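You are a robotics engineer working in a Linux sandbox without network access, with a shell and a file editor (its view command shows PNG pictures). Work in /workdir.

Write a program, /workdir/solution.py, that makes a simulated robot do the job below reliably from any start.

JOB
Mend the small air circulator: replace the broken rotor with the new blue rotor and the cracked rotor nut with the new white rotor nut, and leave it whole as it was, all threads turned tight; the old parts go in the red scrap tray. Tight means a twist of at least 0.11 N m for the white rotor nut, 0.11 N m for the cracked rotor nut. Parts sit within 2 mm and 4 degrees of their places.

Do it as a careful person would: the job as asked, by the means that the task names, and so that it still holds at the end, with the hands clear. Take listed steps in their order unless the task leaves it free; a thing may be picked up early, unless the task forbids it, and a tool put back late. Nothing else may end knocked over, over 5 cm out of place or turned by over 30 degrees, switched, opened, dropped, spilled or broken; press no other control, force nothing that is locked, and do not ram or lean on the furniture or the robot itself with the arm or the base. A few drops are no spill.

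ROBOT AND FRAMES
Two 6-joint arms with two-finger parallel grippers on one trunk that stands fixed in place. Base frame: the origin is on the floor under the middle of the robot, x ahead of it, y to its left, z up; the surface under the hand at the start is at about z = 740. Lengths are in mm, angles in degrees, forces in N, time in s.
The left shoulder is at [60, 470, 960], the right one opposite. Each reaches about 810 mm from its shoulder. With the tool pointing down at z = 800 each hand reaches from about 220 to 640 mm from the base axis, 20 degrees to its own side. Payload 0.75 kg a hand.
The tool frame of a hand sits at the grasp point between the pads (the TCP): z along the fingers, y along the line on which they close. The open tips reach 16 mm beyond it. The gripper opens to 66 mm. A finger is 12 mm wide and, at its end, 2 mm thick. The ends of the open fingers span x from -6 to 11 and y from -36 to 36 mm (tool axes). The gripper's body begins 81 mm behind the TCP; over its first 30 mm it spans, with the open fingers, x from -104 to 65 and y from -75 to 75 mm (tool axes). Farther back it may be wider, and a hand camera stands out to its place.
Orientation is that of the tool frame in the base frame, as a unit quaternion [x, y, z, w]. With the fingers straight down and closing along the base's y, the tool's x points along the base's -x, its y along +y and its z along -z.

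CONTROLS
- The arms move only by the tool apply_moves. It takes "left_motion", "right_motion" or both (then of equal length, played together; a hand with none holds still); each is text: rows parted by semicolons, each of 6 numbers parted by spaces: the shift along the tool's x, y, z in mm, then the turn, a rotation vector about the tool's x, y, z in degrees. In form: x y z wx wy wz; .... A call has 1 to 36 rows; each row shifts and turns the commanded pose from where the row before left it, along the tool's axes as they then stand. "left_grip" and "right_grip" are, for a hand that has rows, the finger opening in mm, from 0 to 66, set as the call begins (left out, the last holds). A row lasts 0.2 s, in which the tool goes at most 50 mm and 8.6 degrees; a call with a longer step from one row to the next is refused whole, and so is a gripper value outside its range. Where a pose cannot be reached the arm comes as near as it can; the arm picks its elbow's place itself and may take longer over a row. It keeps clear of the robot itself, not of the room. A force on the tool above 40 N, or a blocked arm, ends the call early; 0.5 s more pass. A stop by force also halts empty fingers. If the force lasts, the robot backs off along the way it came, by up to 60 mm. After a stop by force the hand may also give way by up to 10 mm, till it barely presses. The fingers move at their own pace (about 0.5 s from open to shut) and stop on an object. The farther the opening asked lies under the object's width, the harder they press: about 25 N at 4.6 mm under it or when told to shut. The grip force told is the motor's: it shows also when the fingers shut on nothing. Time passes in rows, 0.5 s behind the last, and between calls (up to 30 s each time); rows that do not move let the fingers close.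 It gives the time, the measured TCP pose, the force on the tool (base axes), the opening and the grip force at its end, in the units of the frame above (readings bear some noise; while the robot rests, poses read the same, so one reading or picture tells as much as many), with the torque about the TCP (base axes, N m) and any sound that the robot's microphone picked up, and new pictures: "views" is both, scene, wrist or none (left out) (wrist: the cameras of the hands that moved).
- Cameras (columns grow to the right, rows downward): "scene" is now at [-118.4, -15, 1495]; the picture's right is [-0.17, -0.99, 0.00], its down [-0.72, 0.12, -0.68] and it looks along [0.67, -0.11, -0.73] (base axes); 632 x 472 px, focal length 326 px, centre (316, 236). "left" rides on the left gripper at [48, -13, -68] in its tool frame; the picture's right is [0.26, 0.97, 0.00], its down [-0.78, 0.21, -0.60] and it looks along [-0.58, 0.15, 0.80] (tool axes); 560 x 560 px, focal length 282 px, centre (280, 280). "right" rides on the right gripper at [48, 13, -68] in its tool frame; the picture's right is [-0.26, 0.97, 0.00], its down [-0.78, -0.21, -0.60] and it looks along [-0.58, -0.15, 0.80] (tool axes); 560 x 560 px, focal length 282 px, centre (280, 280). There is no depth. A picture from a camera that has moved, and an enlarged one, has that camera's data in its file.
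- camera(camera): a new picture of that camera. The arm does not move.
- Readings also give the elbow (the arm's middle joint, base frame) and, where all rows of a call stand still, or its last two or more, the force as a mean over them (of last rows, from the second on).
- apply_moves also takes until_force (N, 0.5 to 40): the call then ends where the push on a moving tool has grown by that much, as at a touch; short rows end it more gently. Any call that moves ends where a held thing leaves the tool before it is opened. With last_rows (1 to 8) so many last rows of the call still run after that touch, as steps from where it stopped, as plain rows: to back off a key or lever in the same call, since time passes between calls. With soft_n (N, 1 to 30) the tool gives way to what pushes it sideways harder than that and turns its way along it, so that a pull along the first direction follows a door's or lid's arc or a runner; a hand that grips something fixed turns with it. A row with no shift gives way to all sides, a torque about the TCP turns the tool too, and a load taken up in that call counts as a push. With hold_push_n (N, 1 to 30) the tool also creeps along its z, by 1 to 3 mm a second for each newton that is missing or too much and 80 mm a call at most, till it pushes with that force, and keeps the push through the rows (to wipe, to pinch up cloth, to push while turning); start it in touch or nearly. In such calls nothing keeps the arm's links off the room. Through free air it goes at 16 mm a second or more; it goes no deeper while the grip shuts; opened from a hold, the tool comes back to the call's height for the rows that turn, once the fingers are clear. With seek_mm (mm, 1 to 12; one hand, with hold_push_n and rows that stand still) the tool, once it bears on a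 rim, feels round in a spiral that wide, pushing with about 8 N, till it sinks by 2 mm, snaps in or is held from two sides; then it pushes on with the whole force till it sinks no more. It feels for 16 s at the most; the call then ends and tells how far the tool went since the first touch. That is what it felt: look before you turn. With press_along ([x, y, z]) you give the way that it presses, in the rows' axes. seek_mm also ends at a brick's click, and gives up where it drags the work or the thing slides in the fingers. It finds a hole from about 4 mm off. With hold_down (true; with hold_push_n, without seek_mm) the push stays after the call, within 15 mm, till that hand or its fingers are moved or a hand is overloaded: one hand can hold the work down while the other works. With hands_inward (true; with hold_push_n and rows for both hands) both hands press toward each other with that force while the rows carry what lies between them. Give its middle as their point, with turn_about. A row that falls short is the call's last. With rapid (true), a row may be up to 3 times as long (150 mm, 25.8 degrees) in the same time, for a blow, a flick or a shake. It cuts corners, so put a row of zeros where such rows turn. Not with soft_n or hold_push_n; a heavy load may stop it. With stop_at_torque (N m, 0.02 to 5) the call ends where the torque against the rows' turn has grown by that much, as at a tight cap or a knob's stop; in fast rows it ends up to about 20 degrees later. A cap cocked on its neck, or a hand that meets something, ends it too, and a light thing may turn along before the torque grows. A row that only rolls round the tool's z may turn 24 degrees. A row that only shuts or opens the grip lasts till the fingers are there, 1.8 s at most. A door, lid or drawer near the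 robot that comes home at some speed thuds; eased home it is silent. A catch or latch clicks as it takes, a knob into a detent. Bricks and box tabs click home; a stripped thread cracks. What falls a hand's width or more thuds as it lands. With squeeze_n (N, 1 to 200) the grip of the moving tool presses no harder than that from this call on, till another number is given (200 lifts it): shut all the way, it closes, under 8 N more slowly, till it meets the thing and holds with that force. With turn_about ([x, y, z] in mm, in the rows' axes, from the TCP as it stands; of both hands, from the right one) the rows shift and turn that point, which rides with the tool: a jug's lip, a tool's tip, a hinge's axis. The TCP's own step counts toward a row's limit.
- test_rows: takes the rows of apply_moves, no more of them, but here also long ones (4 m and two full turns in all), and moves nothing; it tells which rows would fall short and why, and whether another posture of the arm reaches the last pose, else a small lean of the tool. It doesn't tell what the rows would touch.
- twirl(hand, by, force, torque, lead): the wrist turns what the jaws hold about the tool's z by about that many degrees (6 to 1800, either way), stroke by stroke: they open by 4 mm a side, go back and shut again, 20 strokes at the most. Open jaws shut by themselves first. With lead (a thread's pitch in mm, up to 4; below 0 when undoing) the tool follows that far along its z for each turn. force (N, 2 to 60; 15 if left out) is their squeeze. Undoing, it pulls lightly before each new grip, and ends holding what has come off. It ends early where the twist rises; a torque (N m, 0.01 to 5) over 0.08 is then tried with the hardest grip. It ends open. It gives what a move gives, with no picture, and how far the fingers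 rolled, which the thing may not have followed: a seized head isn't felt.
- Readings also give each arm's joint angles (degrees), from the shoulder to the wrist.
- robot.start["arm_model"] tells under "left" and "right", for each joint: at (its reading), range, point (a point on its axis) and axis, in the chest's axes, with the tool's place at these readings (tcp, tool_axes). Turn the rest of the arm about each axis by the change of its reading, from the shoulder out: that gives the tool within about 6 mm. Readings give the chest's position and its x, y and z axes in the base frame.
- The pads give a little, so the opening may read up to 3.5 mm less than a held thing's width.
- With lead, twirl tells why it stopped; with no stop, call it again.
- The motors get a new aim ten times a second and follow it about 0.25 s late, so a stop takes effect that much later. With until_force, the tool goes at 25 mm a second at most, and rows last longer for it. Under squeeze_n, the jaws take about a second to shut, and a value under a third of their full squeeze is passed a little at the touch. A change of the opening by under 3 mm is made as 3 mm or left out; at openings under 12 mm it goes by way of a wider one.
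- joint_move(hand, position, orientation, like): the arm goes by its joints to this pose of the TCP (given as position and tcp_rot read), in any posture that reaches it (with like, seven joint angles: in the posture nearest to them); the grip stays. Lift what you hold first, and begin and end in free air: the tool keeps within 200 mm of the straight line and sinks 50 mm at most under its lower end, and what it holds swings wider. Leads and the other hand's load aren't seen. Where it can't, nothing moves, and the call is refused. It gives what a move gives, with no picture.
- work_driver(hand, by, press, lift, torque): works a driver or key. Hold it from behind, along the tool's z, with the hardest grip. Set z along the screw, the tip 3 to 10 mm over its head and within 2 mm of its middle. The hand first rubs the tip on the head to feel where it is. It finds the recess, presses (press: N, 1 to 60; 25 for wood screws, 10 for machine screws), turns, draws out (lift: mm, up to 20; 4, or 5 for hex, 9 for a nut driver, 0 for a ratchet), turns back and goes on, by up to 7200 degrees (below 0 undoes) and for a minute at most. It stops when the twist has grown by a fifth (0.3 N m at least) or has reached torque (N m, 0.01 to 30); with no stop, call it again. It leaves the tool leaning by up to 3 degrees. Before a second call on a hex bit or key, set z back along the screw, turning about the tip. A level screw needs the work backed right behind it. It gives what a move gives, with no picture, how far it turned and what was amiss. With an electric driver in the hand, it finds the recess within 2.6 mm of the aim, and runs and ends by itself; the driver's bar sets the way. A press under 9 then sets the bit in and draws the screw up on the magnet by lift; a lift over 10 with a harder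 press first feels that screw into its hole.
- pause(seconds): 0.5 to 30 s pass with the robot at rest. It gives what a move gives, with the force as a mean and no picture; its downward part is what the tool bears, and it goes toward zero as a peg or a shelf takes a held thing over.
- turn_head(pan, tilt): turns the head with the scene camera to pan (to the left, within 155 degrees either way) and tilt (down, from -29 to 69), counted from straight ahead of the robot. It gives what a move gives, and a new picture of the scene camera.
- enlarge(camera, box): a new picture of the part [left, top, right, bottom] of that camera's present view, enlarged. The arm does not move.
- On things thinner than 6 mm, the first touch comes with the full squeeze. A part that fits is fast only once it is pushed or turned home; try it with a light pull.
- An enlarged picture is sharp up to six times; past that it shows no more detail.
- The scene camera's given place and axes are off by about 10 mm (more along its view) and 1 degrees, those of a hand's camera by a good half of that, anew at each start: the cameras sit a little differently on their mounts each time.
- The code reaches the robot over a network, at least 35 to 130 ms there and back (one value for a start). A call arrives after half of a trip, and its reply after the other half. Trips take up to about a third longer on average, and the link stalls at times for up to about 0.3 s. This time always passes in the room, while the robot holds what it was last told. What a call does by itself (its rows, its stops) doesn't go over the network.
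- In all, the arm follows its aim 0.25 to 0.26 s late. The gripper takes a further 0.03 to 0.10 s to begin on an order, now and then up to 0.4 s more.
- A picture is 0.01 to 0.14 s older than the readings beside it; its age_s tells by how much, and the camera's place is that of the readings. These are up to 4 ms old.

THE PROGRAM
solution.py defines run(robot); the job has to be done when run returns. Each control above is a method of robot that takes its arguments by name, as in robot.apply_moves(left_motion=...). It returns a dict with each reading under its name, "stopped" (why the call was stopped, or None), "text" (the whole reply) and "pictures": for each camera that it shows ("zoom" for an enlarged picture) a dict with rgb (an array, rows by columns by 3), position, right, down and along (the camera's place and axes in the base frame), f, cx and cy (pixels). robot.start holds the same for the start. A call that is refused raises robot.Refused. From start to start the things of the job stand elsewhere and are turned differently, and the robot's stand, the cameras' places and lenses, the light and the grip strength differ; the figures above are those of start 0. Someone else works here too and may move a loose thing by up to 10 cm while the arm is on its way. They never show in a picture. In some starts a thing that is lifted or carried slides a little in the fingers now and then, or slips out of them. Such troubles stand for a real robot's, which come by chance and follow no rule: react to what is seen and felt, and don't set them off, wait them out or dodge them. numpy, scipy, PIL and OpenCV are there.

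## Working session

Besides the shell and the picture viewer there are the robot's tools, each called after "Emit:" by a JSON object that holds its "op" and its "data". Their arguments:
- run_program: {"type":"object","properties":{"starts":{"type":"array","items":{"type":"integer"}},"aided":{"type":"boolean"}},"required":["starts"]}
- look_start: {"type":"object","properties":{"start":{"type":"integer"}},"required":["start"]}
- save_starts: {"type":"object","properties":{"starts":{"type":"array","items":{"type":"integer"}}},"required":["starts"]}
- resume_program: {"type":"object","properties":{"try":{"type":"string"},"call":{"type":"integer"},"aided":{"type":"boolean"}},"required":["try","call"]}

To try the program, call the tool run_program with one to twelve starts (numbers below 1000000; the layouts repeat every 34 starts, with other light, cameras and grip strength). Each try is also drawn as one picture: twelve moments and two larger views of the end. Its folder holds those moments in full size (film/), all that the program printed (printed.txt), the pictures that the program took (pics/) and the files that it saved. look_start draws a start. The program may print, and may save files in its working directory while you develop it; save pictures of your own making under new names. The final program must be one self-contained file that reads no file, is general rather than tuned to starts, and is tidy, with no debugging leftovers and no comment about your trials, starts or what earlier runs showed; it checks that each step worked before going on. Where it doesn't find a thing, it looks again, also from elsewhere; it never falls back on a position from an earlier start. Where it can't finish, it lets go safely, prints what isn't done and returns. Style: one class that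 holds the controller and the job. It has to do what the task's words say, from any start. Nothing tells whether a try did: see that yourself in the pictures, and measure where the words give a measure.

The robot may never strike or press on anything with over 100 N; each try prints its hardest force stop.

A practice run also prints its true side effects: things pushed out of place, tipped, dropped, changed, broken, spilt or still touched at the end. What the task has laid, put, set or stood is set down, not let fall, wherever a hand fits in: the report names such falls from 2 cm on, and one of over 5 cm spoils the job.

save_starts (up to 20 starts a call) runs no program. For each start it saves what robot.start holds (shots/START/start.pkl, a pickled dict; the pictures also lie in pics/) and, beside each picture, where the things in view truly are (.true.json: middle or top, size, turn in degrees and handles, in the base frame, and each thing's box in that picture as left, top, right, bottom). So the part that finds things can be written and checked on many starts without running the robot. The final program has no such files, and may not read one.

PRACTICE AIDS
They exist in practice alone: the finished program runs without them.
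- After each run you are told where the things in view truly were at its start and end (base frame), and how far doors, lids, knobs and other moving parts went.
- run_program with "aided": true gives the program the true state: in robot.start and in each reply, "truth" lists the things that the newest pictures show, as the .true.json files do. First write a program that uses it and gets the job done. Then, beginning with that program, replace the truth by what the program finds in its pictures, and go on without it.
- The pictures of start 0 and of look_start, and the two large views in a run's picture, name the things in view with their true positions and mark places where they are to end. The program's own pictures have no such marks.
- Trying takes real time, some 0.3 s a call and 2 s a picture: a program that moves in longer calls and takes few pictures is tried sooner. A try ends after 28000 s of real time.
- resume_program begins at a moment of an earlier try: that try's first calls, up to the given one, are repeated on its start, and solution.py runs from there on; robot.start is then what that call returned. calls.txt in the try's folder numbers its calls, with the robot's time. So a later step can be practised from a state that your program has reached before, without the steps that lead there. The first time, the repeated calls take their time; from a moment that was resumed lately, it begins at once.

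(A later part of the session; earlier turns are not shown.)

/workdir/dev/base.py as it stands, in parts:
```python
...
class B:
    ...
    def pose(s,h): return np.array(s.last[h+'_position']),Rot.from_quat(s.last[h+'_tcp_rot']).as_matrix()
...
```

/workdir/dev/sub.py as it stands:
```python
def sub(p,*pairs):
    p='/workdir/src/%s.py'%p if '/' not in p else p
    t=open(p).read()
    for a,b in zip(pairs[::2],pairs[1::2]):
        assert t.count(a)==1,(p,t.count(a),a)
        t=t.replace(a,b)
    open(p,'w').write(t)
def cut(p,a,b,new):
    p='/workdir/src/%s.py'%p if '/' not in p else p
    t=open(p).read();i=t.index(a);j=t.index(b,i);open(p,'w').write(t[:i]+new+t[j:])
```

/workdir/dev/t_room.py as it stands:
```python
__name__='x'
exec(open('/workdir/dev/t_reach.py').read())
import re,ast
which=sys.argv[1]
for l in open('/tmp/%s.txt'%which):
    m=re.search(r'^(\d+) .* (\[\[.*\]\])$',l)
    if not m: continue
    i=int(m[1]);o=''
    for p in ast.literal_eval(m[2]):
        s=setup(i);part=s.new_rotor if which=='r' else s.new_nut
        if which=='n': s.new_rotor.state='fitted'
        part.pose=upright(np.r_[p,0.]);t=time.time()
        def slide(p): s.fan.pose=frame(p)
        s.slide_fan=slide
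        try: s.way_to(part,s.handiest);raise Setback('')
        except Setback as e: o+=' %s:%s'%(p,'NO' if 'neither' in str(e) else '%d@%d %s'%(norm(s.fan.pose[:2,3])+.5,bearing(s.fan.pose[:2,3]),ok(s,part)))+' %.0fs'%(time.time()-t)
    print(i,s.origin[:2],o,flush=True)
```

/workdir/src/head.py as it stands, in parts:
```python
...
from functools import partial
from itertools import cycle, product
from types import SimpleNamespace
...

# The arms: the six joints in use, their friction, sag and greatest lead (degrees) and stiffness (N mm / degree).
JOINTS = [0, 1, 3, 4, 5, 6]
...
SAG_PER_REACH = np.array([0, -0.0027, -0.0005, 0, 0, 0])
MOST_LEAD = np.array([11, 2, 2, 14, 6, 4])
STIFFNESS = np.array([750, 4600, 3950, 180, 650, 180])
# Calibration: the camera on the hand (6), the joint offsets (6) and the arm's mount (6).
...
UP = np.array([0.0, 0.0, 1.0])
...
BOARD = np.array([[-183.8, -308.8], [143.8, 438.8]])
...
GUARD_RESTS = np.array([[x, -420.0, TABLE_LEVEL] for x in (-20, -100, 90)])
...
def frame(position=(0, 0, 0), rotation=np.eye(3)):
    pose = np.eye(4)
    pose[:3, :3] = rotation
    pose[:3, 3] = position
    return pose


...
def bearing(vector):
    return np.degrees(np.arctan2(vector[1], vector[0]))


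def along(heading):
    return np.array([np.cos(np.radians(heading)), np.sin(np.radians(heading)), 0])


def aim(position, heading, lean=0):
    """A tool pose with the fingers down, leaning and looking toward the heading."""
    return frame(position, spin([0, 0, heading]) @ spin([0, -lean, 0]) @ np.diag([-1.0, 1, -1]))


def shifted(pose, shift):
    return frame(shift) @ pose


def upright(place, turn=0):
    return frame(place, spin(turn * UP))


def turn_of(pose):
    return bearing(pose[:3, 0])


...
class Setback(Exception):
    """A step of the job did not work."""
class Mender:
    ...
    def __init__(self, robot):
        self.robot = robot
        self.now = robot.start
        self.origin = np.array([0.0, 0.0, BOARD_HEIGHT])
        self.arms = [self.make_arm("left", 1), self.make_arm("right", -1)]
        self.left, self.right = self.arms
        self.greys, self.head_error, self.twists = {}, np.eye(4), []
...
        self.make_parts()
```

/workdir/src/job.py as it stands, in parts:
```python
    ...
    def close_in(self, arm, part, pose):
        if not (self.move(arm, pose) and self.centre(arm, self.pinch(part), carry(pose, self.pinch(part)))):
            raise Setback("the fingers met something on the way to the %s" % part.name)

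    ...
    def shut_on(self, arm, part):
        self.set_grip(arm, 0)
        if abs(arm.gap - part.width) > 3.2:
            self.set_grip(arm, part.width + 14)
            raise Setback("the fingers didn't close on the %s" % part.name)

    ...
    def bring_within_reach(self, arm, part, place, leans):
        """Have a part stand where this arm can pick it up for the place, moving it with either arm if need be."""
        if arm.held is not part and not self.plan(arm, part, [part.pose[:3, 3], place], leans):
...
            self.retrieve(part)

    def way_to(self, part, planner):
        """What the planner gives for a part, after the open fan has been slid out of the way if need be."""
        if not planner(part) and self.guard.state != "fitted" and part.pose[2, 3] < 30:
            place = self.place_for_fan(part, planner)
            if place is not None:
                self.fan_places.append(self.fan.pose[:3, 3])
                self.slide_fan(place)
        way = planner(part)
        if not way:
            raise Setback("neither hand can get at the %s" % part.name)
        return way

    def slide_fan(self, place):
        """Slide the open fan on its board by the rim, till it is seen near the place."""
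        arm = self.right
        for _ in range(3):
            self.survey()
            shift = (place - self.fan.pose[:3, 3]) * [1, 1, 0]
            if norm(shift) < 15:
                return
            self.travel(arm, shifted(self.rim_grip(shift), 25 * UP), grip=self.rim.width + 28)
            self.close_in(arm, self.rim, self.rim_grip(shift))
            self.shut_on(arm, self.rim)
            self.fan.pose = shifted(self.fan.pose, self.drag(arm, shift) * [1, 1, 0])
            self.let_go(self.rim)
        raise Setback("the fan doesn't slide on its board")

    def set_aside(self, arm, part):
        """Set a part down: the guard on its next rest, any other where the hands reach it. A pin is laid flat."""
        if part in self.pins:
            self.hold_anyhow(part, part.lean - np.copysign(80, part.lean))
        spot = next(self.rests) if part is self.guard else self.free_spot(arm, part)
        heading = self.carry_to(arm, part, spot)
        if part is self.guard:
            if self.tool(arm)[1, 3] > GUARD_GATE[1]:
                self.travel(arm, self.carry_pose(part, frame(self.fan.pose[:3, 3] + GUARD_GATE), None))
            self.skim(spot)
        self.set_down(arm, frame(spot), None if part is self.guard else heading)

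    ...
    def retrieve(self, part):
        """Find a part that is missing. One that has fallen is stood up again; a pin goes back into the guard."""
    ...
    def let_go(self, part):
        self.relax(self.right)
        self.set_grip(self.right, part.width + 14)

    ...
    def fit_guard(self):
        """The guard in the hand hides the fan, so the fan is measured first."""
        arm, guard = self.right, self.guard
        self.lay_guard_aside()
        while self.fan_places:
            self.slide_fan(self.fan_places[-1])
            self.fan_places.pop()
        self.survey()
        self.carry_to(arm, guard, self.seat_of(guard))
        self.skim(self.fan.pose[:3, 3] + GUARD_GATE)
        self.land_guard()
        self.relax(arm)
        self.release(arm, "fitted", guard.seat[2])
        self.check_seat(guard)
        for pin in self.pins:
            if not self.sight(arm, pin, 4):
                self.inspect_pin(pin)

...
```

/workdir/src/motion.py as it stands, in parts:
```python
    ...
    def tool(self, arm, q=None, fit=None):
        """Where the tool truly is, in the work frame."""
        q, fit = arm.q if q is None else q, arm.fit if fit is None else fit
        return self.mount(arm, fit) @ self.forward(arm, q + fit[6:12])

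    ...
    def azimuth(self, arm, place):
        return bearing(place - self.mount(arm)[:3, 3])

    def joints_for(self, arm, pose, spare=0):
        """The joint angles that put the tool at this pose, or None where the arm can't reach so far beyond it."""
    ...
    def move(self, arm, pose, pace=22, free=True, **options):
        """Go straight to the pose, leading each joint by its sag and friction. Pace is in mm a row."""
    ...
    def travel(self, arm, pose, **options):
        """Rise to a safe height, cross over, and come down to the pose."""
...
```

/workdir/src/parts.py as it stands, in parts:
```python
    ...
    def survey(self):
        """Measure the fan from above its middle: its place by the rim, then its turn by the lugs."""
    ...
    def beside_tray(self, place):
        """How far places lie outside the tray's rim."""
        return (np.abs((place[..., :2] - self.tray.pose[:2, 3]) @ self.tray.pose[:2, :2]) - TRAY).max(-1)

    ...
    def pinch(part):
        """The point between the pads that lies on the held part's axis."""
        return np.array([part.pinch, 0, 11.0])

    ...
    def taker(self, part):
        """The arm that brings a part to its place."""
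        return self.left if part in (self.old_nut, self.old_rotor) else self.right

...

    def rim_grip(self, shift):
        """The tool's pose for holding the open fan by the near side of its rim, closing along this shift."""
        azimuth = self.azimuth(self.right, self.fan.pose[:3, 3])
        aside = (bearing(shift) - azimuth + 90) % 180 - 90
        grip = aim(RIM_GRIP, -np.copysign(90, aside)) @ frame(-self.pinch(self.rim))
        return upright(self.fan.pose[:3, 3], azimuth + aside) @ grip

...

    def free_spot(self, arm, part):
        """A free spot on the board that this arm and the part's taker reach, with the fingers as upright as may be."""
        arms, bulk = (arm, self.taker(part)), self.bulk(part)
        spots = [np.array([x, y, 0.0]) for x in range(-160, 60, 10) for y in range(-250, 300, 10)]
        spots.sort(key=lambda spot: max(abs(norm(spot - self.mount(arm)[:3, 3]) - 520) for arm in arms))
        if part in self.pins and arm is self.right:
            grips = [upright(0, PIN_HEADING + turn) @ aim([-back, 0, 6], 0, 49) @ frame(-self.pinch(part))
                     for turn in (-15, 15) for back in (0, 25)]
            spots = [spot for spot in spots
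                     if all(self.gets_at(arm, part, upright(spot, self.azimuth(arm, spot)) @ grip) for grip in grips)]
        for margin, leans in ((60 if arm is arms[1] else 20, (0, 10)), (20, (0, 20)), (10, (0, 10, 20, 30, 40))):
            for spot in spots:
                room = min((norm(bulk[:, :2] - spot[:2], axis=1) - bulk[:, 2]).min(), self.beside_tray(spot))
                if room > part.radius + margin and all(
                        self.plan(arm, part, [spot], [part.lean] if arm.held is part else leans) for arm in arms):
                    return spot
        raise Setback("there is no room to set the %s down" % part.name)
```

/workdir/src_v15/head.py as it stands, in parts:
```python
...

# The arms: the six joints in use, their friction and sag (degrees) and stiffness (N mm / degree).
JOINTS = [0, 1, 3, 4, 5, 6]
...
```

```bash
cd /workdir && cp src_v15/motion.py src/motion.py && python3 - <<'E'
exec(open('/workdir/dev/sub.py').read())
sub('head','''# The arms: the six joints in use, their friction, sag and greatest lead (degrees) and stiffness (N mm / degree).''',
'''# The arms: the six joints in use, their friction and sag (degrees) and stiffness (N mm / degree).''',
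'''MOST_LEAD = np.array([11, 2, 2, 14, 6, 4])
''','','import cycle, product','import cycle',
'self.stop, self.rests, self.fan_places = "", cycle(GUARD_RESTS), []','self.stop, self.rests, self.fan_home = "", cycle(GUARD_RESTS), None')
cut('parts','    def rim_grip(self','    def free_spot(self','''    def rim_grip(self):
        """The tool's pose for holding the open fan by its rim, between the lug and the knob on the right arm's side."""
        turn = self.azimuth(self.right, self.fan.pose[:3, 3]) - turn_of(self.fan.pose)
        return self.fan.pose @ upright(0, np.clip(turn, 24, 66)) @ aim(RIM_GRIP, 90) @ frame(-self.pinch(self.rim))

    def fan_fits(self, part):
        """Whether the fan stands on the board, clear of all things, where the right hand can slide it."""
        place, others = self.fan.pose[:2, 3], self.bulk(part)[len(FAN_BULK):]
        others = np.vstack([others, [*part.pose[:2, 3], part.radius, 0]])
        room = min((norm(others[:, :2] - place, axis=1) - others[:, 2]).min() - 8, self.beside_tray(place) - 8,
                   *(place - BOARD[0]), *(BOARD[1] - place))
        return room > FAN_FOOT and self.joints_for(self.right, self.rim_grip(), 10) is not None

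    def place_for_fan(self, part, planner):
        """The nearest place for the fan, if any, at which the planner would find a way to the part.

        The arm is stiff enough to slide the fan only along its own bearing.
        """
        standing, outward = self.fan.pose, along(self.azimuth(self.right, self.fan.pose[:3, 3]))
        for length in sorted([*range(-140, -20, 20), *range(40, 141, 20)], key=abs):
            path = np.linspace(standing[:3, 3], standing[:3, 3] + length * outward, 12)
            helps = norm((path[1:] - part.pose[:3, 3])[:, :2], axis=1).min() > FAN_FOOT + part.radius - 3
            for place in path[[-1, -3]]:
                self.fan.pose = frame(place, standing[:3, :3])
                helps, self.fan.pose = helps and self.fan_fits(part) and planner(part), standing
            if helps:
                return path[-1]
        return None

''')
sub('parts','''        arms, bulk = (arm, self.taker(part)), self.bulk(part)
''','''        arms, bulk = (arm, self.taker(part)), self.bulk(part)
        if self.fan_home is not None:
            bulk = np.vstack([bulk, [*self.fan_home[:2], self.fan.radius, 0]])
''')
sub('job','''                self.fan_places.append(self.fan.pose[:3, 3])
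''','''                self.fan_home = self.fan.pose[:3, 3] if self.fan_home is None else self.fan_home
''',
'''        while self.fan_places:
            self.slide_fan(self.fan_places[-1])
            self.fan_places.pop()
''','''        self.put_fan_back()
''',
'''self.handiest), part)
            self.retrieve(part)
''','''self.handiest), part)
            self.retrieve(part)
        self.put_fan_back()
''')
cut('job','    def slide_fan(self','    def set_aside(self','''    def slide_fan(self, place):
        """Slide the open fan on its board by the rim, till it is seen near the place."""
        arm = self.right
        for _ in range(3):
            self.survey()
            shift = (place - self.fan.pose[:3, 3]) * [1, 1, 0]
            if abs(shift @ along(self.azimuth(arm, place))) < 15:
                return
            self.travel(arm, shifted(self.rim_grip(), 25 * UP), grip=self.rim.width + 28)
            self.close_in(arm, self.rim, self.rim_grip())
            self.shut_on(arm, self.rim)
            self.move(arm, shifted(self.tool(arm), shift + 8 * along(bearing(shift))), pace=5, free=False)
            self.fan.pose = shifted(self.fan.pose, shift)
            self.let_go(self.rim)
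        raise Setback("the fan doesn't slide on its board")

    def put_fan_back(self):
        if self.fan_home is not None:
            self.slide_fan(self.fan_home)
            self.fan_home = None

''')
E
./mk.sh d3; python3 dev/t_room.py r| grep -o "\[[-0-9, ]*\]:\(NO\|[1468]\)[^ ]*" | tr '\n' ' '; echo; python3 dev/t_room.py n | grep -o "\[[-0-9, ]*\]:\(NO\|[1468]\)[^ ]*"| tr '\n' ' '
```

```text
[67, 108]:40@-150 [19, 120]:40@-145 [38, 129]:40@-152 [68, 103]:60@-152 [98, 90]:40@-152 [84, 139]:40@-152 [129, 128]:40@-152 [126, 174]:40@-152 [99, 87]:40@-152 [95, 128]:40@-152 [97, 146]:40@-152 [120, 103]:40@-140 [104, 174]:40@-148 [124, 193]:NO [75, 129]:40@-148 [106, 117]:40@-148 [108, 140]:60@-148 [126, 153]:60@-148 [134, 174]:NO [119, 192]:NO [49, 113]:80@-148 [88, 107]:60@-148 [116, 107]:40@-148 [110, 139]:60@-148 [115, 156]:60@-148 [68, 104]:40@-145 [91, 101]:40@-145 [74, 203]:NO [27, 131]:100@-150 [51, 129]:80@-150 [67, 142]:100@-150 [52, 168]:80@-150 [28, 121]:40@-143 
[-86, 17]:40@29 [-73, -38]:40@29 [28, -80]:40@46 [0, -78]:60@46 [-20, -71]:40@46 [-40, -67]:40@46 [-1, -91]:40@38 [-26, -90]:40@38 [-82, -15]:40@39 [-27, 80]:40@-140 [-39, -80]:40@38 [-58, -61]:40@39 [-75, -42]:40@39 [-82, -43]:40@42 [14, -100]:40@-152 [-20, -93]:40@27 [-15, -90]:40@33 [-36, -87]:40@33 [-10, -97]:40@46 [-77, 24]:40@39 [-81, 0]:40@39 [-76, 13]:40@31 [-74, 36]:40@31 [-56, 49]:80@31 [-89, -36]:40@39 [-98, -16]:40@39 [26, -98]:40@46 [-70, -22]:40@43 [-70, 15]:60@43 [-89, 23]:40@43 [-51, -70]:40@43 [-77, -37]:40@43 [-28, -93]:40@31 [18, -91]:40@38 [-8, -76]:60@38 [-43, -60]:40@38 [-63, -65]:40@38 [-4, -84]:40@46 [53, -66]:80@43 [27, -81]:40@43 [-18, -82]:40@43 [-28, -95]:40@43 [13, -100]:40@46 [-31, -94]:40@46 [62, -88]:40@-150 [43, -87]:60@29 [2, -84]:60@29 [-20, -71]:40@29 [-31, -87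]:40@29 [-70, 51]:100@-133 [-87, 13]:40@46 
```

```bash
cd /workdir && ls && wc -l src/* && diff -r src src_v15 | head -300 && cat dev/d3.py && cat fin.sh mk.sh
```

```text
__pycache__
dev
f.sh
fin.sh
g.sh
h.sh
k.sh
mk.sh
mont.py
old
pics
runs
shots
show.sh
solution.py
src
src_v1
src_v10
src_v11
src_v12
src_v13
src_v14
src_v15
src_v2
src_v3
src_v4
src_v5
src_v6
src_v7
src_v8
src_v9
start0
sum.sh
   248 src/head.py
   749 src/job.py
   327 src/motion.py
   448 src/parts.py
   323 src/vision.py
  2095 total
diff -r src/head.py src_v15/head.py
61,62c61
< FAN_FOOT, RIM_GRIP = 58, np.array([-78.5, 0, 97])
< FAN_BULK = np.array([[0, 0, 83, 101], [0, -92, 12, 108], [0, 92, 12, 108], [-90, 0, 12, 99], [90, 0, 12, 99]])
---
> FAN_BULK = np.array([[0, 0, 83, 101], [0, -92, 12, 108], [0, 92, 12, 108], [-90, 0, 12, 85], [90, 0, 12, 85]])
246c245
<         self.stop, self.rests, self.fan_home = "", cycle(GUARD_RESTS), None
---
>         self.stop, self.rests = "", cycle(GUARD_RESTS)
diff -r src/job.py src_v15/job.py
202c202,206
<             self.set_aside(self.way_to(part, self.handiest), part)
---
>             plans = [(plan.lean, k) for k, other in enumerate(self.arms)
>                      if (plan := self.plan(other, part, [part.pose[:3, 3]]))]
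>             if not plans:
>                 raise Setback("neither hand can get at the %s" % part.name)
>             self.set_aside(self.arms[min(plans)[1]], part)
204,237d207
<         self.put_fan_back()
< 
<     def way_to(self, part, planner):
<         """What the planner gives for a part, after the open fan has been slid out of the way if need be."""
<         if not planner(part) and self.guard.state != "fitted" and part.pose[2, 3] < 30:
<             place = self.place_for_fan(part, planner)
<             if place is not None:
<                 self.fan_home = self.fan.pose[:3, 3] if self.fan_home is None else self.fan_home
<                 self.slide_fan(place)
<         way = planner(part)
<         if not way:
<             raise Setback("neither hand can get at the %s" % part.name)
<         return way
< 
<     def slide_fan(self, place):
<         """Slide the open fan on its board by the rim, till it is seen near the place."""
<         arm = self.right
<         for _ in range(3):
<             self.survey()
<             shift = (place - self.fan.pose[:3, 3]) * [1, 1, 0]
<             if abs(shift @ along(self.azimuth(arm, place))) < 15:
<                 return
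<             self.travel(arm, shifted(self.rim_grip(), 25 * UP), grip=self.rim.width + 28)
<             self.close_in(arm, self.rim, self.rim_grip())
<             self.shut_on(arm, self.rim)
<             self.move(arm, shifted(self.tool(arm), shift + 8 * along(bearing(shift))), pace=5, free=False)
<             self.fan.pose = shifted(self.fan.pose, shift)
<             self.let_go(self.rim)
<         raise Setback("the fan doesn't slide on its board")
< 
<     def put_fan_back(self):
<         if self.fan_home is not None:
<             self.slide_fan(self.fan_home)
<             self.fan_home = None
300c270
<         arm, part.lean, pose = self.way_to(part, self.plan_fallen)
---
>         arm, part.lean, pose = self.plan_fallen(part)
624d593
<         self.put_fan_back()
diff -r src/parts.py src_v15/parts.py
24c24
<         self.rim = make("fan's rim", self.round_outline, 2, grain=2, radius=101, width=6, pinch=3)
---
>         self.rim = make("fan's rim", self.round_outline, 2, radius=101)
354,359d353
<     def handiest(self, part):
<         """The arm that can pick a standing part up with the least lean, if any can."""
<         plans = [(plan.lean, k) for k, arm in enumerate(self.arms)
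<                  if (plan := self.plan(arm, part, [part.pose[:3, 3]]))]
<         return self.arms[min(plans)[1]] if plans else None
< 
365c359
<         """The arm, lean and tool pose for a fallen part, if any: fingers level, as nearly along its axis as may be.
---
>         """The arm, lean and tool pose for a fallen part: fingers level, and as nearly along its axis as may be.
386c380
<         return None
---
>         raise Setback("neither hand can get at the %s" % part.name)
401,429d394
<     def rim_grip(self):
<         """The tool's pose for holding the open fan by its rim, between the lug and the knob on the right arm's side."""
<         turn = self.azimuth(self.right, self.fan.pose[:3, 3]) - turn_of(self.fan.pose)
<         return self.fan.pose @ upright(0, np.clip(turn, 24, 66)) @ aim(RIM_GRIP, 90) @ frame(-self.pinch(self.rim))
< 
<     def fan_fits(self, part):
<         """Whether the fan stands on the board, clear of all things, where the right hand can slide it."""
<         place, others = self.fan.pose[:2, 3], self.bulk(part)[len(FAN_BULK):]
<         others = np.vstack([others, [*part.pose[:2, 3], part.radius, 0]])
<         room = min((norm(others[:, :2] - place, axis=1) - others[:, 2]).min() - 8, self.beside_tray(place) - 8,
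<                    *(place - BOARD[0]), *(BOARD[1] - place))
<         return room > FAN_FOOT and self.joints_for(self.right, self.rim_grip(), 10) is not None
< 
<     def place_for_fan(self, part, planner):
<         """The nearest place for the fan, if any, at which the planner would find a way to the part.
< 
<         The arm is stiff enough to slide the fan only along its own bearing.
<         """
<         standing, outward = self.fan.pose, along(self.azimuth(self.right, self.fan.pose[:3, 3]))
<         for length in sorted([*range(-140, -20, 20), *range(40, 141, 20)], key=abs):
<             path = np.linspace(standing[:3, 3], standing[:3, 3] + length * outward, 12)
<             helps = norm((path[1:] - part.pose[:3, 3])[:, :2], axis=1).min() > FAN_FOOT + part.radius - 3
<             for place in path[[-1, -3]]:
<                 self.fan.pose = frame(place, standing[:3, :3])
<                 helps, self.fan.pose = helps and self.fan_fits(part) and planner(part), standing
<             if helps:
<                 return path[-1]
<         return None
< 
433,434d397
<         if self.fan_home is not None:
<             bulk = np.vstack([bulk, [*self.fan_home[:2], self.fan.radius, 0]])
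def crowd(s,part,r):
    """slide the fan up to the part and pretend that the part was moved there"""
    c=s.fan.pose[:3,3].copy();p=part.pose[:3,3].copy();best=None
    for way in range(0,360,5):
        e=p+r*along(way);sh=(e-c)*[1,1,0]
        far=SimpleNamespace(**vars(part));keep=part.pose;part.pose=upright(c-sh)
        good=norm(sh)>20 and s.fan_can_go(sh,part);part.pose=keep
        if good and (e-p)@sh<0 and (best is None or norm(sh)<norm(best)): best=sh
    print('  CROWD',part.name,best)
    if best is None: return
    s.fan_places.append(c);s.slide_fan(c+best);print('  CROWDED',ps(s.fan.pose),tr(s,'fan',part.name))
    part.pose=shifted(part.pose,65*along(bearing(p-s.fan.pose[:3,3])+25))
def main(s):
    k=resume(s)
    def slide_fan(place):
        a=s.fan.pose
        try: Mender.slide_fan(s,place)
        finally: print('  SLIDE',s.robot.n(),ps(a),'to',place,'got',ps(s.fan.pose))
    s.slide_fan=slide_fan
    if go(s,k,5,0): return
    if k<=5 and not s.fan_places:
        s.park(s.left);s.travel(s.right,s.outlook(s.right,s.new_nut.pose[:3,3],0,0,160),grip=66);s.sight(s.right,s.new_nut,30)
        crowd(s,s.new_nut,78)
    go(s,max(k,5),99)
VERBOSE=False
#!/bin/bash
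# build the final solution.py
cd /workdir; (cat src/head.py src/motion.py src/vision.py src/parts.py src/job.py; printf '\n\ndef run(robot):\n    Mender(robot).run()\n') > solution.py; python3 -m py_compile solution.py
#!/bin/bash
# mk.sh experiment : build a development solution.py
cd /workdir; cat src/head.py src/motion.py src/vision.py src/parts.py $(ls src/job.py 2>/dev/null) dev/tail.py dev/res.py dev/$1.py > solution.py; python3 -m py_compile solution.py
```

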